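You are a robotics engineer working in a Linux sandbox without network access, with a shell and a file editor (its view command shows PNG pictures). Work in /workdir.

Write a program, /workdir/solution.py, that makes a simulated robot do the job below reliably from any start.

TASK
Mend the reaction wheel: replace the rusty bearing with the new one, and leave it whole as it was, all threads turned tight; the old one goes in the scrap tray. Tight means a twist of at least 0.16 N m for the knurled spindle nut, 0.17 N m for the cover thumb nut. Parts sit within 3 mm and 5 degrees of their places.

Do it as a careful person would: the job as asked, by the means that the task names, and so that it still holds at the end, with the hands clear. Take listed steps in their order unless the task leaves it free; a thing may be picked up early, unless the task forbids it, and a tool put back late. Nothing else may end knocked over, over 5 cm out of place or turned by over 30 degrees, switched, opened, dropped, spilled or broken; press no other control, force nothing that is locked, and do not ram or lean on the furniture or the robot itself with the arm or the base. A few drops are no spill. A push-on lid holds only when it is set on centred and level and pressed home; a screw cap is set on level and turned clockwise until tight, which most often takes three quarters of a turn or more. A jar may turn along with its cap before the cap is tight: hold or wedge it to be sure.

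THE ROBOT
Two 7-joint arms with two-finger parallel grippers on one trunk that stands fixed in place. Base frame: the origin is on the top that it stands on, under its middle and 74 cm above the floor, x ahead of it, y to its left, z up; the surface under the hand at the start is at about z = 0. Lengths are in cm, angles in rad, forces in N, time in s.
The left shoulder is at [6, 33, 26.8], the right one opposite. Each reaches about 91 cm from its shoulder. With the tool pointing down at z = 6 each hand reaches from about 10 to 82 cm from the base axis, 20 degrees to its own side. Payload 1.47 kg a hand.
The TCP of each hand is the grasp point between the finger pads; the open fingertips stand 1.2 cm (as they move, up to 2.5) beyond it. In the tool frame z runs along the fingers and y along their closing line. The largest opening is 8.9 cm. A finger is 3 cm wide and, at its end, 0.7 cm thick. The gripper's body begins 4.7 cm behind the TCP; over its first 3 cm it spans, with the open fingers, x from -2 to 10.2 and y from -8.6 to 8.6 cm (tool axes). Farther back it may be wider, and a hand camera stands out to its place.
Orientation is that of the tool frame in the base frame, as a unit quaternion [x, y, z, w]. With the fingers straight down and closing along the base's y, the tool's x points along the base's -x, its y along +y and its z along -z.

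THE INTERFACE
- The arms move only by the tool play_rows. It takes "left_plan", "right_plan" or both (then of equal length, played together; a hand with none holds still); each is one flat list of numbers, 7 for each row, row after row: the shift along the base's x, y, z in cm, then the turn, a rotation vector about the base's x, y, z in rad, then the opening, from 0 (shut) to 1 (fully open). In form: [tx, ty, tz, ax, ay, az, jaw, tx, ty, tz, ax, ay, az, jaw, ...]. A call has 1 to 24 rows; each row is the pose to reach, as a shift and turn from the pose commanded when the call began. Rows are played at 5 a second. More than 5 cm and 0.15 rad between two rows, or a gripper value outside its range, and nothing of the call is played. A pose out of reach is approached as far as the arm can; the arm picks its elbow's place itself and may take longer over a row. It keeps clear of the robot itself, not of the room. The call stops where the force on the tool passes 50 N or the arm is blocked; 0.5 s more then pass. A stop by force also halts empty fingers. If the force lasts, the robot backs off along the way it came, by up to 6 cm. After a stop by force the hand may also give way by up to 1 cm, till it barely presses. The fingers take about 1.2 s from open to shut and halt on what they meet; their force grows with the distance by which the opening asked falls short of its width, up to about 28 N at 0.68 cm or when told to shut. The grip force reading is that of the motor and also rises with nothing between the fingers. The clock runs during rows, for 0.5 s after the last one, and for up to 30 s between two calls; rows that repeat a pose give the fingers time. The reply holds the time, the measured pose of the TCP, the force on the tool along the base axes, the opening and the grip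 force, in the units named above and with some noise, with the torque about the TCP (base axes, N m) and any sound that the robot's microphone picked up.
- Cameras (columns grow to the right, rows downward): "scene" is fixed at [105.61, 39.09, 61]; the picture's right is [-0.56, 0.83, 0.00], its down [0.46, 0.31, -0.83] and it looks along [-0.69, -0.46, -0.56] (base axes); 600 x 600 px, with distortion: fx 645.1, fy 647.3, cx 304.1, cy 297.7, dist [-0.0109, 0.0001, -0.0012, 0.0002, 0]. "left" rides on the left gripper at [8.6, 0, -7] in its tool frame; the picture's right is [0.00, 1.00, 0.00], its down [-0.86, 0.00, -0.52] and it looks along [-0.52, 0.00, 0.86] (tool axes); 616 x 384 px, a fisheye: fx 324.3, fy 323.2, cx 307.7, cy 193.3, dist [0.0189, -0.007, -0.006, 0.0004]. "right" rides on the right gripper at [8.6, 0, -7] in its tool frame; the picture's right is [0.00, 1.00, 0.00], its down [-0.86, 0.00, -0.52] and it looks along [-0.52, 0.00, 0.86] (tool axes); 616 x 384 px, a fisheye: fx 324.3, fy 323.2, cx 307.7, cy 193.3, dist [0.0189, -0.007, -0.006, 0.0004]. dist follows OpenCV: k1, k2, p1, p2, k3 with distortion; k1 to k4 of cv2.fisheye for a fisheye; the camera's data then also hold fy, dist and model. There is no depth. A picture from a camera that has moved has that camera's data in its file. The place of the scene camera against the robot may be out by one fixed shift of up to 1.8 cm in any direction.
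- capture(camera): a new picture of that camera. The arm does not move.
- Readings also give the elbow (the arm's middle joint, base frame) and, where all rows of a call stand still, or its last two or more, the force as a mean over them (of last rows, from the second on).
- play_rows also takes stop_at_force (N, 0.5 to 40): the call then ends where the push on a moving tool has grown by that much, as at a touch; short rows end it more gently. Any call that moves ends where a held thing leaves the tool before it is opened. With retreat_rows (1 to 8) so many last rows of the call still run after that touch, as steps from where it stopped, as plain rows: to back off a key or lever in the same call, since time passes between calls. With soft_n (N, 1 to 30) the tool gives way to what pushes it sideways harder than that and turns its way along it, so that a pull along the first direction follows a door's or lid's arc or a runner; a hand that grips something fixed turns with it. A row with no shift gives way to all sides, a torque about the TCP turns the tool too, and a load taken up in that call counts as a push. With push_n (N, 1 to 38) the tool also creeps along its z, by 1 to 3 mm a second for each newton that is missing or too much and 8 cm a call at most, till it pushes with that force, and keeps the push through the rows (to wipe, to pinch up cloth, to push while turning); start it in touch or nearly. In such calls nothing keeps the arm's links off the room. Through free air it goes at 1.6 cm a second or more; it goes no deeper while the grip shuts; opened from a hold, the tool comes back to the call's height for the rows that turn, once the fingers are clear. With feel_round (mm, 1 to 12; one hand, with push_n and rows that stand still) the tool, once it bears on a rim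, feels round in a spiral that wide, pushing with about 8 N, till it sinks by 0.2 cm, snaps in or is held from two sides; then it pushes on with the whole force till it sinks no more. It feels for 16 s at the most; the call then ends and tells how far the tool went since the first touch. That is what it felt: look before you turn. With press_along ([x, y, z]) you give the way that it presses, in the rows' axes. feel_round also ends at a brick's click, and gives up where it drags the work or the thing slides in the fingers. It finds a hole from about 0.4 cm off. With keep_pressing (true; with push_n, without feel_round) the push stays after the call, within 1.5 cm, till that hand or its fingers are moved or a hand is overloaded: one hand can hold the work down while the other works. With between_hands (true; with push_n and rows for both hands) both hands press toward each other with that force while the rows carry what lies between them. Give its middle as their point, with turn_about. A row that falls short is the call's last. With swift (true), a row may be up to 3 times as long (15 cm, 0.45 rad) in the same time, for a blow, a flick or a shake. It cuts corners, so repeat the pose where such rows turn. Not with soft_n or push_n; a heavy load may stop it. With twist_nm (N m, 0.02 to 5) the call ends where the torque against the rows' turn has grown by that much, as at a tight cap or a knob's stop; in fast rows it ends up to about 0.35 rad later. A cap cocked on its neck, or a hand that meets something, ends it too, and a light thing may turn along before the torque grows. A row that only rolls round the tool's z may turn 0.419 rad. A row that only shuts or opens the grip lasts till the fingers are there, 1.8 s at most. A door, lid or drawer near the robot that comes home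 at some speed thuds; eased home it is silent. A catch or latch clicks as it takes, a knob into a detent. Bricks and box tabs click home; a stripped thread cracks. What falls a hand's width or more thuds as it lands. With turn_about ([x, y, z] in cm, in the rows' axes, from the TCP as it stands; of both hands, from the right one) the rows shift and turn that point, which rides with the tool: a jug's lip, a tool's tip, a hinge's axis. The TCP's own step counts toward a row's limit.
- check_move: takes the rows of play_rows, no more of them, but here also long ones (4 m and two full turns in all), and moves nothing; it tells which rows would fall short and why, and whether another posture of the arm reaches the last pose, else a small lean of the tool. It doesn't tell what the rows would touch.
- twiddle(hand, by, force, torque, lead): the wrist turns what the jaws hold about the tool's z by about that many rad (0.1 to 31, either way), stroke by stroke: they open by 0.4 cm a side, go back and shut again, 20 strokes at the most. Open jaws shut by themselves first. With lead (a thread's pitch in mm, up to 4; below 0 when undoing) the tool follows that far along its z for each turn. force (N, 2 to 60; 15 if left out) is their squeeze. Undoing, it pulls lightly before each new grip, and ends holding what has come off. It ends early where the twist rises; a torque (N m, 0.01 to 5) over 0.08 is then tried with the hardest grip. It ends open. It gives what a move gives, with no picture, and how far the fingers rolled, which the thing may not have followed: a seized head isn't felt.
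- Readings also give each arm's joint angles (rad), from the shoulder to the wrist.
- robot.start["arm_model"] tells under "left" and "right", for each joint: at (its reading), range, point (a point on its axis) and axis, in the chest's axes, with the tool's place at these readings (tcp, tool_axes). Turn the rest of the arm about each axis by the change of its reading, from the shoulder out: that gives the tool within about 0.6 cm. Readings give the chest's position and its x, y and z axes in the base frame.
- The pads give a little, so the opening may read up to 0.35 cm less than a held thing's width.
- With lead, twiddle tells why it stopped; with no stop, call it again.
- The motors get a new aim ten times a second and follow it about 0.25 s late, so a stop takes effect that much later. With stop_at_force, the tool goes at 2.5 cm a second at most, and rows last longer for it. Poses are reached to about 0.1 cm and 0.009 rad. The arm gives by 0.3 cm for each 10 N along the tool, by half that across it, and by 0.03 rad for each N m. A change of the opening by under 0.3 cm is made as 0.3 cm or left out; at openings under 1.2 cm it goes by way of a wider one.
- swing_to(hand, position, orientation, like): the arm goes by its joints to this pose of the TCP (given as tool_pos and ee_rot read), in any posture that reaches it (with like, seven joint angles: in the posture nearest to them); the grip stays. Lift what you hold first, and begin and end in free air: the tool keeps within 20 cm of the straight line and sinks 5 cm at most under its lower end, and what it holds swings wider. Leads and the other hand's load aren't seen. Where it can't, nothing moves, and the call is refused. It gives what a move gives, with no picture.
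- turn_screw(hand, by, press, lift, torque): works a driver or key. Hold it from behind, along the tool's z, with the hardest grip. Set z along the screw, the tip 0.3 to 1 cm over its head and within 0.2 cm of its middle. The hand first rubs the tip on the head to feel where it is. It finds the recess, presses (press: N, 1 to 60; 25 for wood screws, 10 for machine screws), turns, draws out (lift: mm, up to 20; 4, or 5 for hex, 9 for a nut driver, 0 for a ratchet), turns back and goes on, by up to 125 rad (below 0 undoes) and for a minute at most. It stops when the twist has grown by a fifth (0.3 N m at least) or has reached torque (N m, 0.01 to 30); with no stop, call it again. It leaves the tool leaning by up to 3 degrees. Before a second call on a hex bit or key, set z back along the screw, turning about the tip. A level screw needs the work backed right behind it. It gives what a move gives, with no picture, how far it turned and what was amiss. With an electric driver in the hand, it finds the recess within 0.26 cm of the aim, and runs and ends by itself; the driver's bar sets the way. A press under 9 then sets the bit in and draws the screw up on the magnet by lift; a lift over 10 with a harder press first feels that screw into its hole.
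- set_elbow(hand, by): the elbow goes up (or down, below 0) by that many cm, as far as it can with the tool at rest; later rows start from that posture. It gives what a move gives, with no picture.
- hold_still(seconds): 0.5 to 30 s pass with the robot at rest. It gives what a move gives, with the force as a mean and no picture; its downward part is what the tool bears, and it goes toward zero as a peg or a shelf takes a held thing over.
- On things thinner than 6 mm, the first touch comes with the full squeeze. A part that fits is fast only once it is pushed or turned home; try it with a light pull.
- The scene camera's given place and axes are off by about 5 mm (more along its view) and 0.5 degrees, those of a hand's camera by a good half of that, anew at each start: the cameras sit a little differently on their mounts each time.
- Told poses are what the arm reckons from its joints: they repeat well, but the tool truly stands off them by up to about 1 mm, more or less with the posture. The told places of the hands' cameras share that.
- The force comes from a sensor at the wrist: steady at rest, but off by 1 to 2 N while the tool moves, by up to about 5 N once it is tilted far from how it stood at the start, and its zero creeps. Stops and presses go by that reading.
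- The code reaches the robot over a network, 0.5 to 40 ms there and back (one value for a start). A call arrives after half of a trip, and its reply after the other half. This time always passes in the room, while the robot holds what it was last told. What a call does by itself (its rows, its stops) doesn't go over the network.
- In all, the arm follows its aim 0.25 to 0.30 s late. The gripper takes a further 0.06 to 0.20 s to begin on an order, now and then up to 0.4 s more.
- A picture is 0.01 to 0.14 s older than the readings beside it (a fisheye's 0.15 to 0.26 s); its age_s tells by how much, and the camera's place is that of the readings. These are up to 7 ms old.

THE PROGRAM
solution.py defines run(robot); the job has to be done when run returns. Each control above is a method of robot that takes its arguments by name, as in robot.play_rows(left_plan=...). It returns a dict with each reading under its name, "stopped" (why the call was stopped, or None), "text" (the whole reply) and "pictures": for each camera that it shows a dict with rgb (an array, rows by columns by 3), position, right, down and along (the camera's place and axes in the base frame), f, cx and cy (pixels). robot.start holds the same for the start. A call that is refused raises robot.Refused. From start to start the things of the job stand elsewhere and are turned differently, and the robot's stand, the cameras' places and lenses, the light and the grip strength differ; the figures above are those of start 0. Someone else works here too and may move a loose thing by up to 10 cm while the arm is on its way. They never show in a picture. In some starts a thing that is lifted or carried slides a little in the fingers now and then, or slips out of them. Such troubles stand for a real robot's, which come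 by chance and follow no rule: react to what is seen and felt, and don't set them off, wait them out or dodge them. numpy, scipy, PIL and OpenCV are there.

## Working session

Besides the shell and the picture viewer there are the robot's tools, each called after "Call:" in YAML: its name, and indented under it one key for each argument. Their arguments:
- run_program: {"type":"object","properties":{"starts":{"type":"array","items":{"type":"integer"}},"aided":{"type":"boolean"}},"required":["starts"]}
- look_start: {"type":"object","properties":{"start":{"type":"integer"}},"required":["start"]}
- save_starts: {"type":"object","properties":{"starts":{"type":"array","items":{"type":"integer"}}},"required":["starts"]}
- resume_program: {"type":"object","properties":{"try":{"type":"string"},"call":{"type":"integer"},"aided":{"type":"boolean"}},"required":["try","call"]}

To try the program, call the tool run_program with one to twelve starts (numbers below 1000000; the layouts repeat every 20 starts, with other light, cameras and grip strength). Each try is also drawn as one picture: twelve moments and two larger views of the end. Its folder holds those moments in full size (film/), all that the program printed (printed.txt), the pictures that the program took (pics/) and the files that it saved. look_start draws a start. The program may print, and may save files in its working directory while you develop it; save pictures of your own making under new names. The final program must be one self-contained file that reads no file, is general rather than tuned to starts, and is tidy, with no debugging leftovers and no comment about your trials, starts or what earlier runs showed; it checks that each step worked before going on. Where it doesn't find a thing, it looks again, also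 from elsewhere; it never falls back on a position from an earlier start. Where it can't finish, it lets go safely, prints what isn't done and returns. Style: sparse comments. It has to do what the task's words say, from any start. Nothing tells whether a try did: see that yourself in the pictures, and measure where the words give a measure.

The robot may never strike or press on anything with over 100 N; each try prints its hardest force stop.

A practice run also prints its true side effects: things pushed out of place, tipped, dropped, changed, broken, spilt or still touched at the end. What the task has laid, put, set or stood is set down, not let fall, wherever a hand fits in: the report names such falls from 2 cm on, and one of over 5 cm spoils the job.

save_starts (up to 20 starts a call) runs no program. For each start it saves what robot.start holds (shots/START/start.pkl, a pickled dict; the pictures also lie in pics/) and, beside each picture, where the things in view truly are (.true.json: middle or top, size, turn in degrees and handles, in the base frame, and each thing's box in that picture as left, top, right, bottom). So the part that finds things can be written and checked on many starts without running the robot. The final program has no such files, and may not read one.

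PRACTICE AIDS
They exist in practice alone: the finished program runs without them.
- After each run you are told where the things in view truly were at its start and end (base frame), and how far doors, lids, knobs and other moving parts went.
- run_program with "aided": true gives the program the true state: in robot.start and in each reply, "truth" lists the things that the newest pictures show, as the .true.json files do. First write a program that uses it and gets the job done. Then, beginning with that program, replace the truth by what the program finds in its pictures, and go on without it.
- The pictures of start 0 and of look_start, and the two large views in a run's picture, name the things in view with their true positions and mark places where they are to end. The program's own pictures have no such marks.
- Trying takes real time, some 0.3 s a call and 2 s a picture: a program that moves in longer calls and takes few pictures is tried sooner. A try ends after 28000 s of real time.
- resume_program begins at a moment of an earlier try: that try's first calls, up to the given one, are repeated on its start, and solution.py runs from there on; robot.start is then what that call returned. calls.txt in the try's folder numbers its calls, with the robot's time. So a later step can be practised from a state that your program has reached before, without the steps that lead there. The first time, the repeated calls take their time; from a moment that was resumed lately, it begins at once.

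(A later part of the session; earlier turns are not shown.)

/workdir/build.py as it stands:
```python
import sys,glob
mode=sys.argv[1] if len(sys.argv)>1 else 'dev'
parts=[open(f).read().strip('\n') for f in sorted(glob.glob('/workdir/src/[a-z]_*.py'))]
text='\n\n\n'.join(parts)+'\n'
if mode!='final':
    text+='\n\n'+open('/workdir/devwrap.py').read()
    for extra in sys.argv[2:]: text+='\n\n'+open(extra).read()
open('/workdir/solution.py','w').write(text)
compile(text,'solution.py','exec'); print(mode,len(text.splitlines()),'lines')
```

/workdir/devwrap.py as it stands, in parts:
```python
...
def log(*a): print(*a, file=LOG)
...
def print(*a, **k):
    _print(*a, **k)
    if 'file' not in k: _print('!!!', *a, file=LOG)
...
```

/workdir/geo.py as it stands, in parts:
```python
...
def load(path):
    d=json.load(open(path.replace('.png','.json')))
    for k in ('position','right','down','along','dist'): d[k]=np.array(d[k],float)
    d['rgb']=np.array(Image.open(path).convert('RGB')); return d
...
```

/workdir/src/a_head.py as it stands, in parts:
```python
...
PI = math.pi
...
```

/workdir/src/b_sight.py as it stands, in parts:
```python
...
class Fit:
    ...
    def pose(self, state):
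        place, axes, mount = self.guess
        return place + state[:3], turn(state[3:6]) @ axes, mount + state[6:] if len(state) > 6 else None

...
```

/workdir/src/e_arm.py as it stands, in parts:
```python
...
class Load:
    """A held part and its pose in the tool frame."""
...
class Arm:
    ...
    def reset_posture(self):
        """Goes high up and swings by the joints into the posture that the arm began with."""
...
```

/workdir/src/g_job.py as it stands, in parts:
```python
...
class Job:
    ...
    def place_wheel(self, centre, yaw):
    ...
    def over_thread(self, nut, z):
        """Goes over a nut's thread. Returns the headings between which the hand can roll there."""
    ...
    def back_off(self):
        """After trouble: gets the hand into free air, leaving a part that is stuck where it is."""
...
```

```bash
cd /workdir && cat src/e_arm.py; cat runs/051_start407/printed.txt
```

```text
LEANS = (-0.5, 0.9)


class Pose:
    """A tool pose: the TCP, the camera side's direction (not wrapped), and a lean of the fingers that way."""

    def __init__(self, place, heading, lean=0.0):
        self.place, self.heading, self.lean = np.array(place, float), float(heading), float(lean)

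    @property
    def axes(self):
        return about_z(self.heading) @ turn([0, -self.lean, 0]) @ np.diag([1.0, -1.0, -1.0])

    def moved(self, shift):
        return Pose(self.place + shift, self.heading, self.lean)

    def raised(self, by):
        return self.moved(by * UP)

    def at_height(self, z):
        return Pose(at(self.place, z), self.heading, self.lean)

    def rolled_to(self, heading):
        return Pose(self.place, heading, self.lean)

    def shifted(self, aside=0.0, ahead=0.0):
        return self.moved(self.axes @ (aside, 0, ahead))

    def lowest_tip(self, width):
        return self.place[2] - finger_reach(width) * math.cos(self.lean) - 1.5 * abs(math.sin(self.lean))

    def resembles(self, other):
        return (abs(self.heading - other.heading) < 0.5 and abs(self.lean - other.lean) < 0.1
                and gap(self.place, other.place) < 2)

    def toward(self, other, step=4.0, swing=0.13, pivot=None):
        """Rows from here to the other pose: straight, or curving round a pivot."""
        a, b = (np.array([*p.place, p.heading, p.lean]) for p in (self, other))
        length, angle = norm(b[:3] - a[:3]), norm(b[3:] - a[3:])
        if pivot is not None:
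            for q in a, b:
                q[:2] = gap(q, pivot), bearing_of(q[:2] - pivot[:2])
            length = norm([b[0] - a[0], max(a[0], b[0]) * (b[1] - a[1]), b[2] - a[2]])
        count = max(1, math.ceil(max(length / step, angle / swing) - 1e-6))
        rows = [a + (b - a) * (i + 1) / count for i in range(count)]
        return [Pose(q[:3] if pivot is None else at(pivot + q[0] * ray(q[1]), q[2]), q[3], q[4]) for q in rows]


def plain_grip(part, heading, lean, slant):
    """Holds the part by its axis at a slant to it, with the fingertips as deep as without a slant."""
    tip, own = finger_reach(part.width), Pose(UP, heading, lean - slant).axes
    rise = part.grip - tip + tip * math.cos(slant) + 1.4 * abs(math.sin(slant))
    back = (rise - part.height + 0.4) * math.tan(slant)
    return Pose(part.centre - (rise - part.height / 2) * own[:, 2] - back * own[:, 0], heading, lean)


def tumbled_grip(part, heading, width, turning=False):
    """Holds a small part that lies on its side or its head; `turning` leaves room for a quarter turn."""
    now, then = (part.height - part.waist, part.radius) if part.on_head else (part.radius, part.waist)
    deep, aside, leans = now - 0.2, 0.0, np.array(LEANS)
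    if turning:
        room_below = (now - 0.15, then) - 1.5 * np.abs(np.sin(leans))
        deep, aside = np.linalg.solve(np.c_[np.cos(leans), -np.sin(leans)], room_below)
    pose = Pose(part.place + part.waist * part.axes[:, 2], heading, leans[0] * turning)
    return pose.shifted(aside, deep - finger_reach(width))


def headings_along(line, azimuth):
    return [azimuth + wrap(bearing_of(line) - azimuth, PI) + k * PI for k in (-1, 0, 1)]


def side_grips(part, azimuth):
    """(cost, pose) for the ways to take a part across its axis."""
    up, headings = part.axes[:, 2] * (-1 if part.on_head else 1), list(azimuth + np.arange(-2.1, 2.2, 0.3))
    if up[2] < 0.999:
        headings += headings_along(up, azimuth)
    if part.keyed:
        headings += headings_along(part.axes[:, 0], azimuth)
    for heading in headings:
        skew, along = abs(up @ ray(heading + PI / 2)), math.atan2(-up @ ray(heading), up[2])
        if skew > 0.17:
            continue
        cost = 10 * skew + 3 * (part.keyed and abs(part.axes[:, 0] @ ray(heading + PI / 2)) > 0.02)
        if part.tilt > 0.7 and not part.large:
            for aside in 0, -1.1, 1.1:
                yield cost + 6 + 2 * abs(aside), tumbled_grip(part, heading, part.width).shifted(aside)
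            if along < 0 or part.on_head:
                yield cost, tumbled_grip(part, heading, part.width, True)
            continue
        loose = itertools.product((0, 0.2, 0.35, 0.5, 0.7, -0.2, -0.35), (0, -0.9, 0.9))
        for slant, aside in [(0, 0)] if part.seated or part.on_head else loose:
            if LEANS[0] < along + slant < LEANS[1]:
                yield (cost + 4 * bool(slant or aside) + 4 * abs(slant) + 2 * abs(aside),
                       plain_grip(part, heading, along + slant, slant).shifted(aside))


def end_grips(part, azimuth):
    """(cost, pose) for the ways to take a small part that lies on its side by its two ends."""
    middle = (part.height / 2 - part.waist) * part.axes[:, 2]
    for heading, aside in itertools.product(headings_along(np.cross(UP, part.axes[:, 2]), azimuth), (0, -0.9, 0.9)):
        pose = tumbled_grip(part, heading, part.height).shifted(aside)
        yield 2 * abs(aside), Pose(pose.place + middle, heading)


def ear_grips(part, azimuth):
    """(cost, pose) for the ways to take the cover by an ear when it lies on its head."""
    for heading, side in itertools.product(headings_along(part.axes[:, 0], azimuth), EITHER):
        yield 0, Pose(part.place + side * 7.2 * part.axes[:, 0] + 1.0 * UP, heading)


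def rough_grips(part, azimuth):
    """(cost, pose) for the ways to pinch a small part without regard to how it lies."""
    floor = part.centre[2] - part.depth
    for roll, lean, aside in itertools.product(np.arange(-2.1, 2.2, 0.15), (0, 0.35, 0.7, -0.35), (0, -1, 1)):
        pose = Pose(part.centre, azimuth + roll, lean).shifted(aside)
        ahead = (pose.lowest_tip(part.width) - floor - 0.25) / math.cos(lean)
        if ahead + finger_reach(part.width) > 0.3:
            yield 4 * abs(lean) + abs(aside), pose.shifted(ahead=ahead)


def kinds_of_grip(part):
    """(grips, the part's width between the fingers, their play on the way down), the best kind first."""
    if part.large and part.tilt > 1.2:
        grips, play = (ear_grips, 1.6) if part.keyed else (side_grips, 0.6)
        return [(grips, part.under_width, play)] if part.on_head else []
    across = [(side_grips, part.width, play) for play in ((2.2, 1.0) if part.standing else (1.2, 0.7))]
    return across + [(end_grips, part.height, 1.0)] if abs(part.axes[2, 2]) < 0.3 else across


class Load:
    """A held part and its pose in the tool frame."""

    def __init__(self, part, width=None):
        self.part, self.width = part, width or part.width
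        self.offset, self.axes = part.grip * UP, np.diag([1.0, -1.0, -1.0])

    def note(self, arm, place, axes):
        """Takes over a pose in the room, squared up and centred as the pads leave it."""
        centre, axes = (place + axes[:, 2] * self.part.height / 2 - arm.place) @ arm.axes, arm.axes.T @ axes
        up = axes[:, 2] * ((0, 1, 0) if abs(axes[1, 2]) > 0.7 else (1, 0, 1))
        up /= norm(up)
        self.offset, self.axes = centre * (1, 0, 1) - up * self.part.height / 2, turn(np.cross(axes[:, 2], up)) @ axes
        return self

    @property
    def centre(self):
        return self.offset + self.axes[:, 2] * self.part.height / 2

    @property
    def lean(self):
        """The lean of the tool at which the part is level; a quarter turn where it is held by its ends."""
        lean = PI / 2 if abs(self.axes[1, 2]) > 0.7 else math.atan2(self.axes[0, 2], -self.axes[2, 2])
        return lean if abs(lean) > 0.02 else 0.0

    @property
    def askew(self):
        return abs(self.lean) > 0.06 or abs(self.offset[0]) > 0.4 or self.offset[2] > self.part.grip + 0.8

    def resting(self):
        """The lean at which to lay the part down, as near to upright as can be, and its underside's height then."""
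        part = self.part
        for quarters, z in ((0, 0.0), (1, part.radius), (-1, part.radius), (2, part.height)):
            lean = wrap(self.lean - quarters * PI / 2)
            if LEANS[0] - 0.1 < lean < LEANS[1] + 0.25 or part.large:
                break
        return float(np.clip(lean, *LEANS)), z

    def pose_for(self, place, heading, lean=None):
        pose = Pose(place, heading, self.lean if lean is None else lean)
        pose.place = pose.place - pose.axes @ self.offset
        return pose

    def heading_for(self, yaw):
        return yaw - bearing_of(Pose(UP, 0, self.lean).axes @ self.axes[:, 0])


class Arm:
    OPEN = 8.88

    def __init__(self, robot, name):
        self.robot, self.name = robot, name
        self.side = 1 if name == "left" else -1
        self.shoulder = np.array([6.0, 33.0 * self.side, 26.8])
        self.mount, self.calibrated = np.zeros(6), False
        self.opening, self.load = self.OPEN, None
        self.home = [*robot.start[f"{name}_joint angles"][:6], 0.0]
        self.read(robot.start)
        self.aim_at_reading()

    def read(self, reply):
        def value(key):
            return reply[f"{self.name}_{key}"]

        self.place, self.axes = np.array(value("tool_pos")), Rotation.from_quat(value("ee_rot")).as_matrix()
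        self.force = np.array(reply.get(f"{self.name}_mean force", value("wrist_force")))
        self.width, self.elbow = value("grip_width"), np.array(value("elbow"))
        self.bend, self.roll = value("joint angles")[5], self.side * value("joint angles")[6]

    def aim_at_reading(self):
        guess = self.azimuth(self.place) + self.roll
        heading = guess + wrap(bearing_of(self.axes[:, 1]) + PI / 2 - guess)
        self.pose = Pose(self.place, heading, math.atan2(self.axes[:, 2] @ ray(heading), -self.axes[2, 2]))
        self.aim_place, self.aim_axes = self.place, self.axes

    def azimuth(self, point):
        return bearing_of(np.asarray(point)[:2] - self.shoulder[:2])

    def roll_for(self, pose):
        return pose.heading - self.azimuth(pose.place)

    def strain(self, pose):
        """A cost for rolling far, and for leaning outward, which straightens the wrist."""
        roll = abs(self.roll_for(pose))
        return 0.4 * roll + 10 * max(pose.lean - 0.4, 0) * max(1.3 - roll, 0)

    def polar(self, radius, azimuth, z, roll=0.0):
        return Pose(at(self.shoulder + radius * ray(azimuth), z), azimuth + roll)

    def wrist(self, pose):
        fingers, out = pose.axes[:, 2], ray(self.azimuth(pose.place))
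        return pose.place - 24.7 * fingers - 7.6 * (out - (out @ fingers) * fingers)

    def in_range(self, pose):
        wrist = self.wrist(pose) - self.shoulder
        return (10.3 < norm(wrist) < 62.5 and norm(wrist[:2]) > 7.5 and wrist @ ray(self.azimuth(pose.place)) > 4
                and gap(pose.place, self.shoulder * (1, -1, 1)) > 19)

    def stretch(self, pose):
        """How far the wrist lies outside the span in which the arm moves freely."""
        return max(abs(norm(self.wrist(pose) - self.shoulder) - 35) - 19, 0)

    def forearm(self, pose):
        """Points along the forearm, with the elbow taken to stand high."""
        wrist = self.wrist(pose)
        way = wrist - self.shoulder
        span = min(norm(way), 64.0)
        rise = math.acos(np.clip((29.8 ** 2 + span ** 2 - 35.1 ** 2) / (2 * 29.8 * span), -1, 1))
        rise += math.atan2(way[2], math.hypot(way[0], way[1]))
        elbow = self.shoulder + 29.8 * (math.cos(rise) * ray(bearing_of(way)) + math.sin(rise) * UP)
        return wrist + (elbow - wrist) * np.array([[0.0], [0.2], [0.4], [0.7]])

    def plan(self, poses, openings):
        rows, before = [], np.zeros(3)
        for pose, opening in zip(poses, openings):
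            swing = rotvec(pose.axes @ self.aim_axes.T)
            other_way = swing * (1 - 2 * PI / max(norm(swing), 1e-9))
            before = min(swing, other_way, key=lambda v: norm(v - before)) if norm(swing) > 0.1 else swing
            rows += [*(pose.place - self.aim_place), *before, min(opening / self.OPEN, 1.0)]
        return [float(v) for v in rows]

    def can_follow(self, poses):
        poses = poses[::-1][::len(poses) // 20 + 1][::-1]
        try:
            reply = self.robot.check_move(**{f"{self.name}_plan": self.plan(poses, [self.opening] * len(poses))})
        except self.robot.Refused:
            return False
        return "fall short" not in reply["text"]

    def play(self, poses, openings=None, **options):
        """Goes through the poses. Returns whether a stop that the options asked for ended it."""
        openings = openings or [self.opening] * len(poses)
        for i in range(0, len(poses), 24):
            rows = slice(i, i + 24)
            reply = self.robot.play_rows(**{f"{self.name}_plan": self.plan(poses[rows], openings[rows])}, **options)
            if self.played(reply, poses[rows], openings[rows][-1], "push_n" in options):
                return True
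        return False

    def played(self, reply, poses, opening, pressed=False):
        start, stop = self.pose, reply["stopped"] or ""
        fell_short = "out of reach" in reply["text"]
        self.read(reply)
        self.opening = opening
        if "on the row's line" in stop:
            way = poses[-1].place - start.place
            place = start.place + way * ((self.place - start.place) @ way) / (way @ way)
            self.pose = Pose(place, start.heading, start.lean)
            self.aim_place = place
        elif stop or fell_short or pressed:
            self.aim_at_reading()
        else:
            self.pose = poses[-1]
            self.aim_place, self.aim_axes = self.pose.place, self.pose.axes
        if self.load and ("left the tool" in stop or self.width < self.load.width - 1.0):
            part, self.load = self.load.part, None
            part.place, part.axes, part.seated = at(self.place, 0), np.eye(3), False
            raise Slipped(f"the {part.name} slipped out of the fingers")
        if "passed its limit" in stop or "blocked" in stop:
            raise Bumped(f"the {self.name} arm met something")
        if fell_short:
            raise OutOfReach(f"the {self.name} arm fell short")
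        return bool(stop)

    def go(self, pose, step=4.0, rest=0):
        self.play(self.pose.toward(pose, step) + [pose] * rest)

    def settle(self, pose, within=0.055):
        """Goes to the pose and trims away what the readings show to be left over."""
        self.go(pose, 2.5, rest=1)
        for _ in range(5):
            miss, twist = pose.place - self.place, rotvec(pose.axes @ self.axes.T)
            if norm(miss * (1, 1, 0.4)) < within and norm(twist) < 0.007:
                break
            self.aim_place, self.aim_axes = self.aim_place - 0.7 * miss, turn(-0.7 * twist) @ self.aim_axes
            self.play([pose, pose])

    def feel_to(self, z, force, step=0.2):
        """Moves straight up or down to a height; returns whether it met resistance first."""
        return self.play(self.pose.toward(self.pose.at_height(z), step), stop_at_force=force)

    def set_opening(self, opening):
        self.play([self.pose], [opening])

    def twist(self, by, torque, pitch):
        """Turns what lies between the fingers clockwise. Returns whether it stood still under the torque."""
        reply = self.robot.twiddle(hand=self.name, by=by, force=60, torque=torque, lead=10 * pitch)
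        self.read(reply)
        self.aim_at_reading()
        self.opening = self.width
        return "rose to the torque" in (reply["stopped"] or "") and abs(float(reply["fingers rolled"])) < 0.08

    def reset_posture(self):
        """Goes high up and swings by the joints into the posture that the arm began with."""
        with contextlib.suppress(OutOfReach):
            self.go(self.pose.at_height(34))
        here = np.clip(gap(self.place, self.shoulder), 30, 48), self.azimuth(self.place)
        for radius, azimuth in [here, (42, here[1] / 2), (40, 0), (34, self.side / 2)] * bool(self.place[2] > 25):
            goal = self.polar(radius, azimuth, 36)
            with contextlib.suppress(self.robot.Refused):
                self.read(self.robot.swing_to(hand=self.name, position=goal.place.tolist(), like=self.home,
                                              orientation=Rotation.from_matrix(goal.axes).as_quat().tolist()))
                return self.aim_at_reading()

    def pause(self):
        self.read(self.robot.hold_still(seconds=0.5))
        return self.force

    def look(self):
        self.pause()
        picture = self.robot.capture(camera=self.name)["pictures"][self.name]
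        return Shot(picture, self.place, self.axes, self.width, self.mount)

    def tend_elbow(self, goal):
        """Keeps the elbow high, except for a goal so near the shoulder that it is reached only with the elbow out."""
        by = 25 * (self.elbow[2] < self.forearm(self.pose)[-1, 2] - 6)
        if norm(self.wrist(goal) - self.shoulder) < 13.2:
            by = self.shoulder[2] - 3 - self.elbow[2] if gap(self.place, goal.place) < 3 else by
        if abs(by) > 2:
            with contextlib.suppress(self.robot.Refused):
                self.read(self.robot.set_elbow(hand=self.name, by=by))


def play_together(robot, paths):
    count = max(map(len, paths.values()))
    for i in range(0, count, 24):
        rows = {arm: (path + path[-1:] * (count - len(path)))[i:i + 24] for arm, path in paths.items()}
        reply = robot.play_rows(**{f"{arm.name}_plan": arm.plan(rows[arm], [arm.opening] * 24) for arm in rows})
        for arm in rows:
            arm.read(reply)
            arm.aim_at_reading()
        for arm, poses in rows.items():
            arm.played(reply, poses, arm.opening)


the flywheel slipped out of the fingers
no clear way for the right arm to [12. 13. 13.]
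no clear way for the right arm to [12. 13. 13.]
no way to get the hand there
the thumb nut slipped out of the fingers
no way to get the hand there
no way to get the hand there
no way to get the hand there
no way to get the hand there
no way to get the hand there
no way to get the hand there
no way to get the hand there
no way to get the hand there
no way to get the hand there
The wheel is mended and the rusty bearing lies in the tray.
```

```bash
cd /workdir && ls runs/051_start407 runs/051_start407/film; wc -l runs/051_start407/calls.txt; tail -n 700 runs/051_start407/calls.txt | cut -c1-170 | awk '{print $2}' | sort | uniq -c | sort -rn | head; tail -n 30 runs/051_start407/calls.txt | cut -c1-220; cat devwrap.py; cat x_res.py
```

```text
runs/051_start407:
calls.txt
film
film.png
pics
printed.txt
solution.py

runs/051_start407/film:
00_0s.png
01_52s.png
02_93s.png
03_159s.png
04_228s.png
05_358s.png
06_495s.png
07_718s.png
08_839s.png
09_1036s.png
10_1220s.png
11_1477s.png
957 runs/051_start407/calls.txt
      3 624.1
      3 624.0
      3 621.9
      3 621.6
      3 1447.3
      3 1282.5
      3 1280.5
      3 1278.5
      3 1276.4
      3 1274.3
928 1387.0 s play_rows
929 1389.2 s play_rows
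930 1404.9 s twiddle
931 1406.9 s play_rows
932 1420.4 s twiddle
933 1422.0 s play_rows
934 1435.2 s twiddle
935 1436.5 s play_rows
936 1438.5 s play_rows
937 1439.5 s hold_still
938 1439.5 s capture
939 1440.8 s play_rows
940 1440.8 s check_move
941 1442.4 s set_elbow
942 1442.5 s check_move
943 1447.3 s play_rows
944 1447.3 s check_move
945 1447.3 s check_move
946 1448.3 s play_rows
947 1450.3 s play_rows
948 1451.9 s play_rows
949 1465.4 s twiddle
950 1466.6 s play_rows
951 1468.6 s play_rows
952 1469.6 s hold_still
953 1469.7 s capture
954 1470.5 s play_rows
955 1470.8 s check_move
956 1476.4 s play_rows
957 1477.2 s play_rows
# ---------------- development harness ----------------
import sys, time, pickle, traceback, os
np.set_printoptions(precision=2, suppress=True, linewidth=200)
LOG = open('log.txt', 'w', buffering=1)
def log(*a): print(*a, file=LOG)
def f2(v, n=2): return '[' + ' '.join('%.*f' % (n, x) for x in v) + ']'
JOB = [None]; SHOTS = []; TRUTH = [None]
TNAME = {'thumb nut': 'thumb nut', 'spindle nut': 'spindle nut', 'cover': 'wheel cover', 'flywheel': 'flywheel', 'new bearing': 'new bearing', 'rusty bearing': 'rusty'}
def true_of(part, near):
    c = [t for t in TRUTH[0] or [] if TNAME[part.name] in t['name'] and 'centre' in t]
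    if not c: return None
    t = min(c, key=lambda t: norm(np.array(t['centre']) - near))
    return np.array(t['centre']) - part.height / 2 * UP, t['yaw'], t['tilt']
def versus(part, place):
    t = true_of(part, place)
    return 'truth -' if t is None else 'err %s yaw %s tilt %s%s' % (f2(place - t[0]), t[1], t[2], ' BAD' if norm(place - t[0]) > 0.35 else '')
class Proxy:
    def __init__(s, robot):
        s._r, s.start, s.Refused, s.n, s.t0, s.seen = robot, robot.start, robot.Refused, 0, time.time(), set()
    def __getattr__(s, name):
        def call(**kw):
            s.n += 1
            who = '<'.join(f.name for f in traceback.extract_stack()[-2::-1] if not f.name.startswith('_') and f.name not in ('play', 'go', 'hold', 'rest', 'look', 'run', 'real_run', '_run_code', '_run_module', '_run_module_code', 'run_path', 'main', 'play_together', 'persist', '<module>', 'inner', '<genexpr>', '<listcomp>'))[:30]
            try: o = getattr(s._r, name)(**kw)
            except s.Refused as e:
                log(s.n, name, who, 'REFUSED', str(e)[:300]); raise
            if name == 'check_move':
                if 'fall short' in o['text']: log(s.n, 'check', who, o['text'][:260].replace('\n', ' '))
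                return o
            hands = [h for h in ('left', 'right') if h + '_plan' in kw or h == kw.get('hand') or name == 'hold_still' and h == JOB[0].arm.name]
            opts = {k: v for k, v in kw.items() if not k.endswith('_plan') and k not in ('camera', 'hand', 'seconds')}
            for h in hands:
                R = Rotation.from_quat(o[h + '_ee_rot']).as_matrix()
                log(s.n, '%.0f' % o['time_s'], h[0], who, len(kw.get(h + '_plan', ())) // 7 or name[:4], ' '.join('%s=%s' % (k[:5], v) for k, v in opts.items()), f2(o[h + '_tool_pos']), 'h%.2f' % bearing_of(R[:, 0]),
                    'l%.3f' % math.acos(min(1, -R[2, 2])), 'F' + f2(o.get(h + '_mean force', o[h + '_wrist_force']), 1), 'T' + f2(o[h + '_wrist_torque']), 'w%.2f' % o[h + '_grip_width'],
                    'j%.2f' % o[h + '_joint angles'][6], 'e%d' % o[h + '_elbow'][2], 'STOP ' + o['stopped'][:60] if o['stopped'] else '', 'REACH' if 'out of reach' in o['text'] else '',
                    {k: str(v)[:160] for k, v in o.items() if not k.startswith(('left', 'right', 'chest', 'stop')) and k not in ('time_s', 'truth', 'pictures', 'text')} or '')
            kind = (name, tuple(sorted(opts)), (o['stopped'] or '')[:25])
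            if kind not in s.seen and name != 'capture':
                s.seen.add(kind); open('texts.txt', 'a').write('== %d %s\n%s\n' % (s.n, kind, o['text']))
            if name == 'capture':
                TRUTH[0] = o.get('truth'); h = kw['camera']; job = JOB[0]
                if h != 'scene':
                    arm = job.arms[h == 'right']; place, axes = arm.place, arm.axes
                    SHOTS.append(dict(n=s.n, k=len(SHOTS), who=who, hand=h, place=place, axes=axes, width=arm.width, mount=arm.mount.copy(), truth=TRUTH[0],
                                      load=arm.load and (arm.load.part.name, arm.load.offset.copy(), arm.load.axes.copy()),
                                      parts=[(p.name, None if p.place is None else p.place.copy(), p.axes.copy(), p.seated) for p in job.room.parts],
                                      eye=np.array(o['pictures'][h]['position'])))
                    pickle.dump(SHOTS, open('shots.pkl', 'wb'))
                    if arm.load and TRUTH[0]: log('   held', arm.load.part.name, 'offset', f2(arm.load.offset), versus(arm.load.part, place + axes @ arm.load.offset))
            return o
        return call
def spy(cls, name, after=None, before=None):
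    real = getattr(cls, name)
    def inner(self, *a, **k):
        if before: before(self, *a, **k)
        out = real(self, *a, **k)
        if after: after(self, out, *a, **k)
        return out
    setattr(cls, name, inner)
spy(Job, '__init__', lambda s, out, *a: JOB.__setitem__(0, s))
spy(Job, 'sight', lambda s, fit, part, shots, near, span, *a, **k: log('   sight', part.name, 'shot', len(SHOTS) - 1, 'span', span, *(('at', f2(fit.place), 'yaw %.1f sup %.2f n %d' % (math.degrees(fit.yaw), fit.support, fit.count), versus(part, fit.place)) if fit else ('NONE', versus(part, np.array(near, float))))))
spy(Job, 'sight_fallen', lambda s, fit, part, shots, near, span: log('   fallen', part.name, 'shot', len(SHOTS) - 1, 'n', len(shots), 'span', span, *(('at', f2(part.centre), 'tilt %.0f sup %.2f' % (math.degrees(part.tilt), fit.support), versus(part, part.centre - part.height / 2 * UP)) if fit else ('NONE', versus(part, np.array(near, float))))))
spy(Job, 'check_laid', lambda s, out, part: log('   laid', part.name, 'LOST' * (part in s.lost), 'tilt %.0f' % math.degrees(part.tilt), versus(part, part.centre - part.height / 2 * UP)))
spy(Job, 'check_load', lambda s, ok: log('   check_load', ok, 'shot', len(SHOTS) - 1, f2(s.arm.load.offset), 'lean %.3f' % s.arm.load.lean, versus(s.arm.load.part, s.arm.place + s.arm.axes @ s.arm.load.offset)))
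spy(Job, 'check_seat', lambda s, out, part: log('   seat ok', part.name, versus(part, part.seat)))
spy(Job, 'calibrate', lambda s, out, *a: log('   calibrated', s.arm.name, f2(s.arm.mount, 3), 'wheel', f2(s.room.wheel), '%.1f' % math.degrees(s.room.wheel_yaw), versus(s.cover, s.cover.seat)))
spy(Job, 'survey', lambda s, out: log('   survey tray', s.room.tray, 'new', s.new.place, 'leaflet', s.room.leaflet and (s.room.leaflet.foot, s.room.leaflet.back), 'merits', [round(s.merit(a), 2) for a in s.arms]))
def _save(s, step, part):
    log('=== STEP', step.__name__, part.name, 'call', s.robot.n, 'real %.0f cpu %.0f' % (time.time() - s.robot.t0, time.process_time()))
    r = s.robot; s.robot = None
    for a in s.arms: a.robot = None
    try: pickle.dump(_plain(s), open('state_%d.pkl' % r.n, 'wb'))
    except Exception as e: log('no pickle', repr(e))
    s.robot = r
    for a in s.arms: a.robot = r
import io
class _P(pickle.Pickler):
    def persistent_id(self, o): return o.__name__ if isinstance(o, type) and globals().get(o.__name__) is o and o.__module__ == __name__ else None
    def reducer_override(self, o):
        if type(o).__module__ == __name__ and not isinstance(o, type) and not callable(o): return (object.__new__, (type(o),), o.__dict__)
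        return NotImplemented
class _U(pickle.Unpickler):
    def persistent_load(self, name): return globals()[name]
def _plain(o):
    b = io.BytesIO(); _P(b).dump(o); return b.getvalue()
def load_state(path): return _U(io.BytesIO(pickle.load(open(path, 'rb')))).load()
spy(Job, 'persist', None, _save)
_print = print
def print(*a, **k):
    _print(*a, **k)
    if 'file' not in k: _print('!!!', *a, file=LOG)
real_run = run
def run(robot):
    p = Proxy(robot)
    try: real_run(p)
    except Exception:
        log(traceback.format_exc()); _print(traceback.format_exc()[-300:])
    log('END calls', p.n, 'real %.0f cpu %.0f' % (time.time() - p.t0, time.process_time()))
# resume: RES = (run, state call, index of first step, lost part attr)
def real_run(robot):
    run_, call, first, lost = RES
    job = load_state(f'/workdir/runs/{run_}/state_{call}.pkl'); JOB[0] = job; job.robot = robot
    for a in job.arms:
        a.robot = robot; a.read(robot.start); a.aim_at_reading(); a.load = None; a.opening = a.width
    steps = job.steps()[first:LAST]
    if lost:
        part = steps[0][2]; job.lost.add(part); part.place, part.seated = at(job.arm.place, 0), False; job.something_fell = True
    try:
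        job.back_off()
        while steps:
            job.persist(*steps[0][1:]); steps.pop(0)
    except Trouble as t: print('Stopped', t)
    job.withdraw()
```

```bash
cd /workdir && cat src/f_room.py src/a_head.py; sed -n 1,140p src/d_parts.py
```

```text
class Block:
    """An upright box with rounded corners that stands on the table; with `wall`, a hollow one."""

    def __init__(self, centre, top, radius=0.0, half=(0.0, 0.0), yaw=0.0, wall=np.inf):
        self.centre, self.frame = at(centre, 0), about_z(yaw)
        self.top, self.radius, self.half, self.wall = top, radius, half, wall

    def distance(self, points):
        x, y, z = np.moveaxis((points - self.centre) @ self.frame, -1, 0)
        side = beyond(np.abs(x) - self.half[0], np.abs(y) - self.half[1]) - self.radius
        return beyond(np.maximum(side, -side - self.wall), z - self.top)


STAND_BAR = Block((0, 0), 11, 1.0, (7, 1.5))
ROBOT_BLOCKS = [STAND_BAR, Block((0, 0), 8, 4.8), Block((-3, 0), 70, 1.8, (3, 0)),
                *(Block((6, 33 * s), top, radius) for s in EITHER for top, radius in ((3, 6.5), (32, 4.8)))]


def hand_balls(width):
    """Balls (x, y, z, radius) in the tool frame that fill the hand."""
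    half, tip = width / 2, finger_reach(width)
    finger = [(x, half + 0.45, tip - 0.55, 0.6) for x in (-0.9, 0, 0.9)]
    finger += [(x, half + 0.7, tip - 2.2, 0.95) for x in (-0.7, 0.7)]
    finger += [(0, half + 1.2, tip - 4.5, 1.7), (0, half + 1.9, -5.8, 2.2)]
    body = [(0, 0, -7.2, 2.6), (8.3, 0, -7.3, 2.7), (8.6, 0, -9.5, 2.8), (5, 0, -12, 2.5),
            (0, 0, -11.5, 4.6), (0, 0, -17, 5.5), (0, 0, -23, 5.5)]
    return np.array([(x, s * y, z, r) for x, y, z, r in finger for s in EITHER] + body)


class Room:
    """What is known to stand on the table."""

    def __init__(self, parts):
        self.parts = parts
        self.wheel, self.wheel_yaw, self.tray, self.tray_yaw, self.leaflet = None, 0.0, None, 0.0, None

    def wheel_blocks(self):
        if self.wheel is None:
            return []
        studs = [self.wheel + s * STUD_SPAN * ray(self.wheel_yaw) for s in EITHER]
        return [Block(self.wheel, 1.0, 0, (9, 6.5), self.wheel_yaw), Block(self.wheel, 5.2, 5.4, wall=0.45),
                Block(self.wheel, 2.9, 3.1), Block(self.wheel, 7.3, 0.6), *(Block(stud, 6.8, 0.4) for stud in studs),
                *(Block(stud, 5.2, 0, (1.4, 1.1), self.wheel_yaw) for stud in studs)]

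    def over_plate(self, point):
        return self.wheel_blocks()[0].distance(at(point, 0)) < 0

    @staticmethod
    def part_blocks(part):
        if part.tilt > 0.15:
            return [Block(part.centre, part.centre[2] + part.depth + 0.5, part.radius + 0.2)]
        z = part.place[2]
        ears = [Block(part.place, z + 0.37, 0, EAR[1], bearing_of(part.axes[:, 0]))] * part.keyed
        return ears + [Block(part.place, z + top, radius + 0.15) for _, _, radius, _, top in part.body.solids]

    def obstacles(self, without=()):
        """`without` may name parts, blocks, and "wheel" for the wheel with all that sits on it."""
        found = ROBOT_BLOCKS + ([self.leaflet] if self.leaflet else [])
        if "wheel" not in without:
            found += self.wheel_blocks()
        if self.tray is not None:
            found += [Block(self.tray, TRAY[2], 0, (TRAY[0] / 2, TRAY[1] / 2), self.tray_yaw, 0.3)]
        for part in self.parts:
            if part.place is not None and part not in without and not (part.seated and "wheel" in without):
                found += self.part_blocks(part)
        return [o for o in found if o not in without]

    def in_tray(self, place):
        return (np.abs((place - self.tray) @ about_z(self.tray_yaw))[:2] < np.array(TRAY[:2]) / 2 - 1.0).all()

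    def clearances(self, arm, poses, width, without=()):
        """The gap between the hand with its load and the nearest obstacle, for each pose."""
        balls = hand_balls(width)
        if arm.load:
            part, without = arm.load.part, [*without, arm.load.part]
            rim = [at((part.radius - 0.4) * k * ray(a), 0.4) for a in np.arange(16) * PI / 8 for k in (0.5, 1)]
            rim = np.c_[arm.load.offset + np.array(rim) @ arm.load.axes.T, [0.4] * len(rim)]
            balls = np.vstack([balls, rim, [*arm.load.centre, part.height / 2]])
        points = np.array([pose.place + balls[:, :3] @ pose.axes.T for pose in poses])
        forearms, obstacles = np.array([arm.forearm(pose) for pose in poses]), self.obstacles(without)
        return np.min([(o.distance(points) - balls[:, 3]).min(1) for o in obstacles]
                      + [o.distance(forearms).min(1) - 5.5 for o in obstacles if o not in ROBOT_BLOCKS], axis=0)

    def ways(self, arm, start, goal):
        """(cost, stops, pivot) for ways up, across and down; the hand rolls as it goes, or at one of some places."""
        def carried(pose, place):
            return Pose(place, arm.azimuth(place) + arm.roll_for(pose), pose.lean)

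        for lift, sloped, pivot in itertools.product((0, 2.5, 5, 9, 15, 24), (False, True), (None, arm.shoulder)):
            level = max(start.place[2], goal.place[2]) + lift
            a, b = (p.raised(lift) if sloped else p.at_height(level) for p in (start, goal))
            cost, z = lift + 2 * sloped + 0.3 * (pivot is not None), min(a.place[2], b.place[2])
            yield cost, [start, a, b, goal], pivot
            places = [(0.6, a.place), (0.6, b.place), (3, at(self.wheel, z))]
            places += [(5, a.place + 10 * ray(angle)) for angle in np.arange(6) * PI / 3]
            for extra, place in places:
                yield cost + extra, [start, a, carried(a, place), carried(b, place), b, goal], pivot

    def lowered(self, arm, rows, without):
        """The rows sunk toward the height of their lower end, wherever there is room under the load."""
        rows = [arm.pose, *rows]
        heights = np.array([row.place[2] for row in rows])
        lows = heights.copy()
        for z in np.arange(min(heights[0], heights[-1]), heights.max(), 0.8)[::-1]:
            poses = [row.at_height(z) for row in rows]
            free = (self.clearances(arm, poses, arm.width, without) > 1.8) & list(map(arm.in_range, poses))
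            lows = np.where(ndimage.minimum_filter1d(free, 3) & (lows < z + 0.81), np.minimum(z, lows), lows)
        lows[[0, -1]] = heights[[0, -1]]
        apart = np.abs(np.arange(len(rows)) - np.arange(len(rows))[:, None])
        return [row.at_height(z) for row, z in zip(rows, np.minimum((lows - 3.0 * apart).max(1), heights))][1:]

    def route(self, arm, goal, without=()):
        """Rows that take the hand to the goal, as low as is safe; or None."""
        start = arm.pose
        width = arm.width if arm.load else arm.opening
        ends = self.clearances(arm, [start, goal], width, without)
        refusals = 0
        for _, stops, pivot in sorted(self.ways(arm, start, goal), key=lambda way: way[0]):
            legs = [(p, q) for p, q in zip(stops, stops[1:])
                    if norm(q.place - p.place) + abs(q.heading - p.heading) + abs(q.lean - p.lean) > 1e-6]
            fine = [start] + [r for p, q in legs for r in p.toward(q, 1.5, 0.15, pivot)]
            needed = np.full(len(fine), 1.5)
            for end, margin in zip((start, goal), ends):
                near = np.array([gap(p.place, end.place) < 3 for p in fine])
                needed[near] = np.minimum(needed[near], margin - 0.2)
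            between = [p for p in fine if min(norm(p.place - start.place), norm(p.place - goal.place)) > 2]
            if arm.in_range(start) and arm.in_range(goal) and not all(map(arm.in_range, between[::2])):
                continue
            if (self.clearances(arm, fine, width, without) < needed).any():
                continue
            rows = [start] * (not legs)
            for p, q in legs:
                rolling = norm(q.place - p.place) + abs(q.lean) + abs(p.lean) < 1e-6 and not arm.load
                rows += [p] * (rolling and not rows)
                rows += p.toward(q, 3.4 if arm.load else 4.2, 0.4 if rolling else 0.13, pivot) + [q]
            for choice in [self.lowered(arm, rows, without)] * bool(arm.load) + [rows]:
                if arm.can_follow(choice):
                    return choice
            refusals += 1
            if refusals > 7:
                break
        return None


"""Replaces the bearing of the reaction wheel. Lengths in cm, angles in rad, forces in N."""
import contextlib
import itertools
import math

import cv2
import numpy as np
from scipy import ndimage
from scipy.spatial.transform import Rotation

PI = math.pi
UP = np.array([0.0, 0.0, 1.0])
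EITHER = (1, -1)
STUD_SPAN = 6.8
TRAY = (12.0, 9.0, 2.5)
TRAY_FLOOR = 0.4


class Trouble(Exception):
    """A step did not work."""


class OutOfReach(Trouble):
    """The hand cannot get to a place."""


class Bumped(Trouble):
    """The arm ran into something."""


class Hopeless(Trouble):
    """Another attempt is unlikely to help."""


class Slipped(Trouble):
    """The held part left the fingers."""


def wrap(angle, period=2 * PI):
    return (angle + period / 2) % period - period / 2


def norm(v):
    return float(np.linalg.norm(v))


def turn(vector):
    return Rotation.from_rotvec(vector).as_matrix()


def about_z(angle):
    return turn([0.0, 0.0, angle])


def rotvec(matrix):
    return Rotation.from_matrix(matrix).as_rotvec()


def ray(angle):
    return np.array([math.cos(angle), math.sin(angle), 0.0])


def bearing_of(v):
    return math.atan2(v[1], v[0])


def at(point, z):
    return np.array([point[0], point[1], z], float)


def gap(a, b):
    return math.hypot(a[0] - b[0], a[1] - b[1])


def beyond(a, b):
    """Signed distance to a corner, from the signed distances to its two faces."""
    return np.hypot(np.maximum(a, 0), np.maximum(b, 0)) + np.minimum(np.maximum(a, b), 0)
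def outline(corners, z):
    return [((*a, z), (*b, z)) for a, b in zip(corners, corners[1:] + corners[:1])]


def round_shape(solids, circles):
    return Shape([(0, 0, *s) for s in solids], [(0, 0, *c) for c in circles], spacing=0.2)


def whole_shape(solids, circles):
    """A turned part as seen from any side."""
    rims = [(radius, z) for radius, *ends in solids for z in ends]
    return Shape([(0, 0, *s) for s in solids], [(0, 0, *c) for c in rims + circles], spacing=0.2, flanks=True)


EAR = [(5.5, 1.12), (7.95, 1.12), (7.95, -1.12), (5.5, -1.12)]
WHEEL = Shape(
    solids=[(0, 0, 5.38, 0, 5.55), (0, 0, 2.25, 5.5, 8.5)]
    + [(s * STUD_SPAN, 0, 1.15, 6.3, 7.55) for s in EITHER]
    + [(s * x, 0, 1.35, 0, 5.55) for s in EITHER for x in (5.8, 6.9)],
    circles=[(0, 0, 5.43, 5.55), (0, 0, 2.3, 8.55)]
    + [(s * STUD_SPAN, 0, r, 7.6) for s in EITHER for r in (1.16, 0.315)]
    + [(s * 8.21, t * 5.7, 0.21, 1.05) for s in EITHER for t in EITHER],
    lines=outline([(8.97, 6.52), (-8.97, 6.52), (-8.97, -6.52), (8.97, -6.52)], 0.97))


class Part:
    """A loose part. Heights count from its underside; `place` is the middle of that underside.

    width, grip: the opening and the TCP's height that hold it; waist: the middle of its widest stretch;
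    seat_z, start_z, entry_z: its height when fitted, on the start of its thread and on the tip of its pin;
    underside: edges that show only from below; under_width: the opening that holds a large part from there.
    """

    pitch = under_width = 0.0
    underside = None
    keyed = reversible = False

    def __init__(self):
        self.place, self.axes, self.seat = None, np.eye(3), None
        self.seated, self.unseen = False, 0

    @property
    def centre(self):
        return self.place + self.axes[:, 2] * self.height / 2

    @property
    def tilt(self):
        return math.acos(np.clip(self.axes[2, 2], -1, 1))

    @property
    def depth(self):
        """How far the part reaches below its centre."""
        return max(radius * math.sin(self.tilt) + (self.height / 2 - z) * math.cos(self.tilt)
                   for _, _, radius, z in self.body.circles)

    @property
    def large(self):
        return self.radius > 2

    @property
    def standing(self):
        return self.tilt < 0.01 and self.place[2] < 0.28

    @property
    def on_head(self):
        return self.tilt > 2.4

    def flipped(self, place, axes):
        return place + axes[:, 2] * self.height, axes * (1, -1, -1)

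    def rest_at(self, fit):
        """Takes the fit's pose; where that is nearly upright, on its side, upside down or on the table, quite so."""
        centre, self.axes = fit.place + fit.axes[:, 2] * self.height / 2, fit.axes
        rest = -wrap(fit.tilt, PI / 2)
        if abs(rest) < (0.08 if self.large else 0.22):
            self.axes = turn(rest * ray(bearing_of(fit.axes[:, 2]) + PI / 2)) @ fit.axes
        if centre[2] < self.depth + 0.28:
            centre = at(centre, self.depth)
        self.place = centre - self.axes[:, 2] * self.height / 2

    def on_axis(self, fit, wheel_yaw):
        """Whether this fit puts the part on its spindle or studs."""
        twisted = self.keyed and abs(wrap(fit.yaw - wheel_yaw, PI)) > 0.05
        return gap(fit.place, self.seat) < 0.4 and fit.place[2] < self.entry_z - 0.1 and not twisted

    def skin(self, tone):
        """How well a colour suits the part's outside."""
        return self.colour(tone)

    def face(self):
        """Points on top of the part that have its colour."""
        radius, z = self.colour_ring
        return np.array([at(radius * ray(a), z) for a in np.arange(16) * PI / 8])


class ThumbNut(Part):
    name, radius, height, width, grip, waist = "thumb nut", 1.2, 2.0, 2.35, 2.95, 1.35
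    seat_z, entry_z, start_z, pitch = 5.6, 6.8, 6.2, 0.1
    shape = round_shape([(1.15, 0.7, 2.0)], [(1.14, 2.0), (0.315, 2.0)])
    body = whole_shape([(0.65, 0, 0.7), (1.18, 0.7, 2.0)], [(0.42, 0), (0.315, 2.0)])
    underside = round_shape([(0.65, 0, 0.7), (1.18, 0.7, 2.0)], [(0.65, 0), (0.65, 0.7)])
    colour_ring = (0.8, 2.0)

    @staticmethod
    def colour(tone):
        return np.clip((tone[..., 0] - tone[..., 1:].max(-1) - 0.05) / 0.4, 0, 1) ** 0.5 * (
            tone[..., 1] - tone[..., 2] < 0.5 * (tone[..., 0] - tone[..., 1]))


class SpindleNut(Part):
    name, radius, height, width, grip, waist = "spindle nut", 1.4, 1.5, 2.77, 2.65, 0.86
    seat_z, entry_z, start_z, pitch = 6.25, 7.3, 7.15, 0.15
    shape = round_shape([(1.35, 0, 1.5)], [(1.4, 1.5), (0.5, 1.5)])
    body = whole_shape([(0.85, 0, 0.23), (1.38, 0.23, 1.5)], [(0.61, 0), (0.5, 1.5)])
    underside = round_shape([(0.85, 0, 0.23), (1.38, 0.23, 1.5)], [(0.85, 0), (0.85, 0.23)])
    colour_ring = (0.95, 1.5)

    @staticmethod
    def colour(tone):
        return np.clip((0.6 - np.ptp(tone, axis=-1)) / 0.2, 0, 1)


class Cover(Part):
    name, radius, height, width, grip, waist = "cover", 7.9, 3.3, 4.95, 3.0, 0.18
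    seat_z, entry_z, under_width, keyed = 5.2, 6.8, 2.2, True
    shape = round_shape([(2.3, 0.4, 3.3)], [(5.43, 0.35), (2.3, 3.35)])
    ears = Shape(
        solids=shape.solids,
        circles=[(s * STUD_SPAN, 0, 0.335, 0.37) for s in EITHER],
        lines=[line for s in EITHER for line in outline([(s * x, y) for x, y in EAR], 0.37)[:3]],
        spacing=0.15)
    body = whole_shape([(5.43, 0, 0.35), (2.35, 0.35, 3.35)], [])
    underside = round_shape([(5.43, 0, 0.35)], [(2.05, 0)])
    colour_ring = (4.0, 0.4)
    colour = staticmethod(paleness)


class Flywheel(Part):
    name, radius, height, width, grip, waist = "flywheel", 4.5, 3.1, 3.59, 4.25, 0.8
    seat_z, entry_z, under_width = 3.15, 7.3, 4.08
```

```bash
cd /workdir && python3 - <<'E'
import re
L=[l.split() for l in open('runs/051_start407/calls.txt') if l[0].isdigit()]
out=[];prev=None
for l in L:
    n,t,c=int(l[0]),float(l[1]),l[3]
    if n<640: continue
    if c==prev: out[-1][3]+=1
    else: out.append([n,t,c,1]); prev=c
print(' | '.join('%d@%d %s%s'%(n,t,c[:5],'x%d'%k if k>1 else '') for n,t,c,k in out))
E
ls runs/051_start407/pics | tail -n 60 | tr '\n' ' '
```

```text
640@1025 play_x79 | 719@1158 twidd | 720@1159 play_x2 | 722@1162 hold_ | 723@1162 captu | 724@1162 checkx2 | 726@1166 play_x2 | 728@1168 hold_ | 729@1168 captu | 730@1169 play_x5 | 735@1175 checkx7 | 742@1176 play_x6 | 748@1184 check | 749@1189 play_ | 750@1190 hold_ | 751@1190 captu | 752@1190 check | 753@1192 play_ | 754@1193 hold_ | 755@1193 captu | 756@1193 check | 757@1195 play_ | 758@1196 hold_ | 759@1197 captu | 760@1205 set_e | 761@1205 check | 762@1207 play_ | 763@1208 hold_ | 764@1208 captu | 765@1208 check | 766@1211 play_ | 767@1212 hold_ | 768@1212 captu | 769@1212 check | 770@1214 play_ | 771@1215 hold_ | 772@1215 captu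 | 773@1220 checkx2 | 775@1225 play_x6 | 781@1233 checkx2 | 783@1237 play_x6 | 789@1245 check | 790@1247 play_ | 791@1248 hold_ | 792@1248 captu | 793@1248 checkx2 | 795@1252 play_x2 | 797@1255 hold_ | 798@1255 captu | 799@1256 play_x5 | 804@1262 checkx7 | 811@1263 play_x2 | 813@1267 checkx7 | 820@1268 play_x2 | 822@1270 checkx7 | 829@1271 play_x2 | 831@1272 checkx7 | 838@1273 play_x2 | 840@1274 checkx7 | 847@1275 play_x2 | 849@1276 checkx7 | 856@1277 play_x2 | 858@1278 checkx7 | 865@1279 play_x2 | 867@1280 checkx7 | 874@1281 play_x2 | 876@1282 checkx7 | 883@1283 play_x2 | 885@1286 swing | 886@1286 checkx2 | 888@1293 play_ | 889@1295 set_e | 890@1295 checkx3 | 893@1300 play_ | 894@1301 hold_ | 895@1301 captu | 896@1302 play_x34 | 930@1404 twidd | 931@1406 play_ | 932@1420 twidd | 933@1422 play_ | 934@1435 twidd | 935@1436 play_x2 | 937@1439 hold_ | 938@1439 captu | 939@1440 play_ | 940@1440 check | 941@1442 set_e | 942@1442 check | 943@1447 play_ | 944@1447 checkx2 | 946@1448 play_x3 | 949@1465 twidd | 950@1466 play_x2 | 952@1469 hold_ | 953@1469 captu | 954@1470 play_ | 955@1470 check | 956@1476 play_x2
365_right.json 365_right.png 372_right.json 372_right.png 388_right.json 388_right.png 436_right.json 436_right.png 447_right.json 447_right.png 453_right.json 453_right.png 463_right.json 463_right.png 473_right.json 473_right.png 479_right.json 479_right.png 490_right.json 490_right.png 500_right.json 500_right.png 506_right.json 506_right.png 520_right.json 520_right.png 573_right.json 573_right.png 579_right.json 579_right.png 589_right.json 589_right.png 602_right.json 602_right.png 609_right.json 609_right.png 624_right.json 624_right.png 781_right.json 781_right.png 787_right.json 787_right.png 809_right.json 809_right.png 813_right.json 813_right.png 817_right.json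 817_right.png 822_right.json 822_right.png 826_right.json 826_right.png 830_right.json 830_right.png 851_right.json 851_right.png 857_right.json 857_right.png 984_right.json 984_right.png 
```

View /workdir/runs/051_start407/film.png

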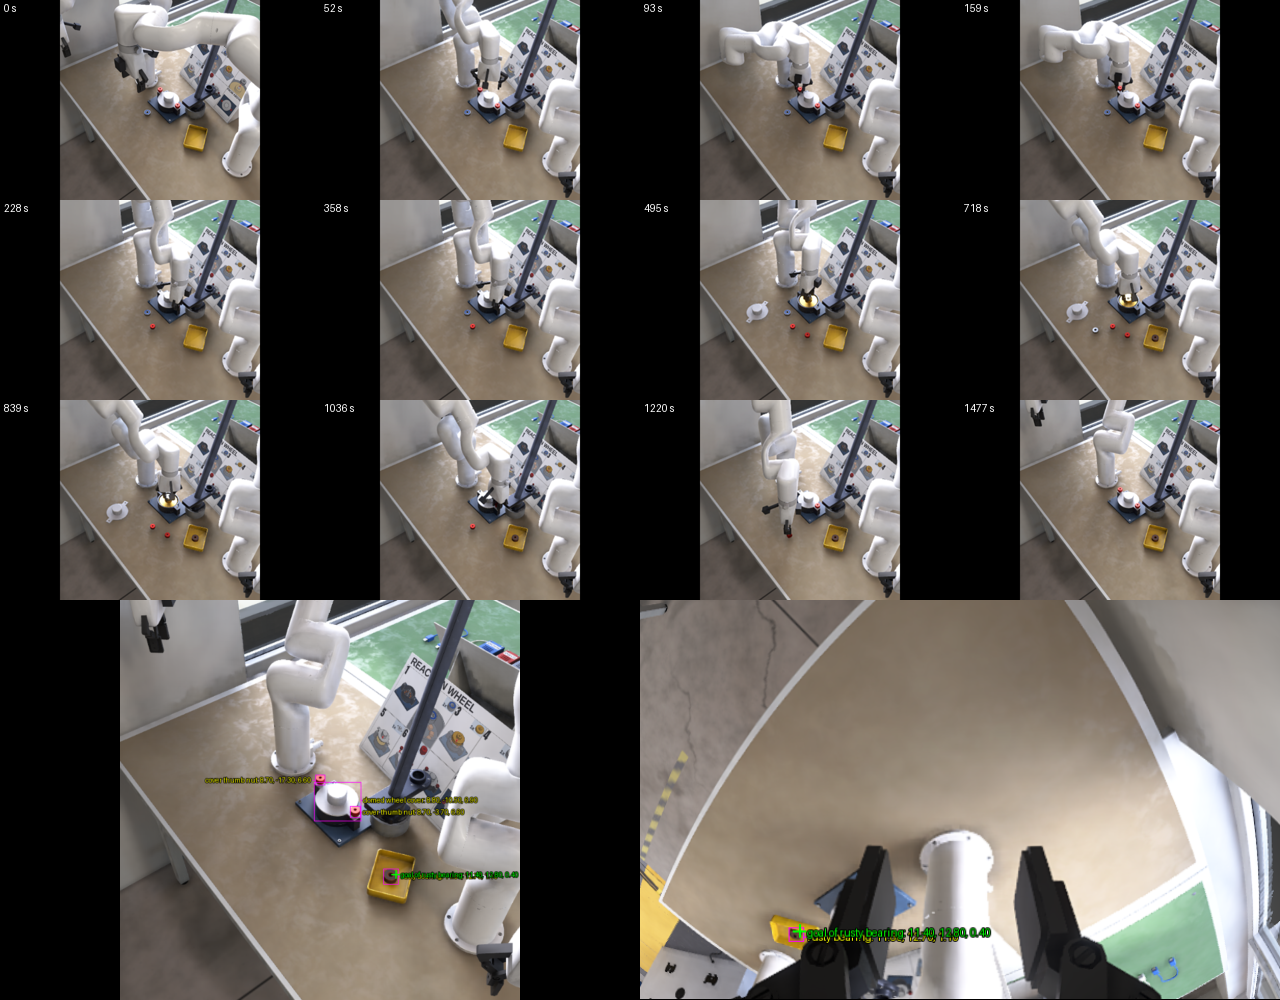

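```bash
cd /workdir && cat > x_p407.py <<'E'
def real_run(robot):
    job = Job(robot)
    arm = job.arm = job.main = job.arms[1]
    job.place_wheel((8.7, -10.5), -PI / 2)
    job.room.tray, job.room.tray_yaw = np.array([11.4, 12.8, 0]), 0.0
    nut = job.thumb_nuts[0]
    log('seat', nut.seat, 'pose', arm.pose.place, arm.pose.heading, 'joints', robot.start['right_joint angles'], 'elbow', arm.elbow, 'width', arm.width, 'home', arm.home)
    arm.opening = 0
    arm.home = [1.072, -0.482, -0.419, 2.185, -0.194, 1.403, 0.0]
    arm.load = Load(nut); nut.seated = False
    for k in range(8):
        try:
            if k: job.back_off()
            if k > 1: arm.reset_posture()
            log('joints', k, robot.hold_still(seconds=0.5)['right_joint angles'])
            log('ends', job.over_thread(nut, nut.entry_z + arm.load.offset[2] - 1.0))
            break
        except Trouble as t:
            print(t)
E
python3 build.py dev x_p407.py
```

```text
dev 2368 lines
```

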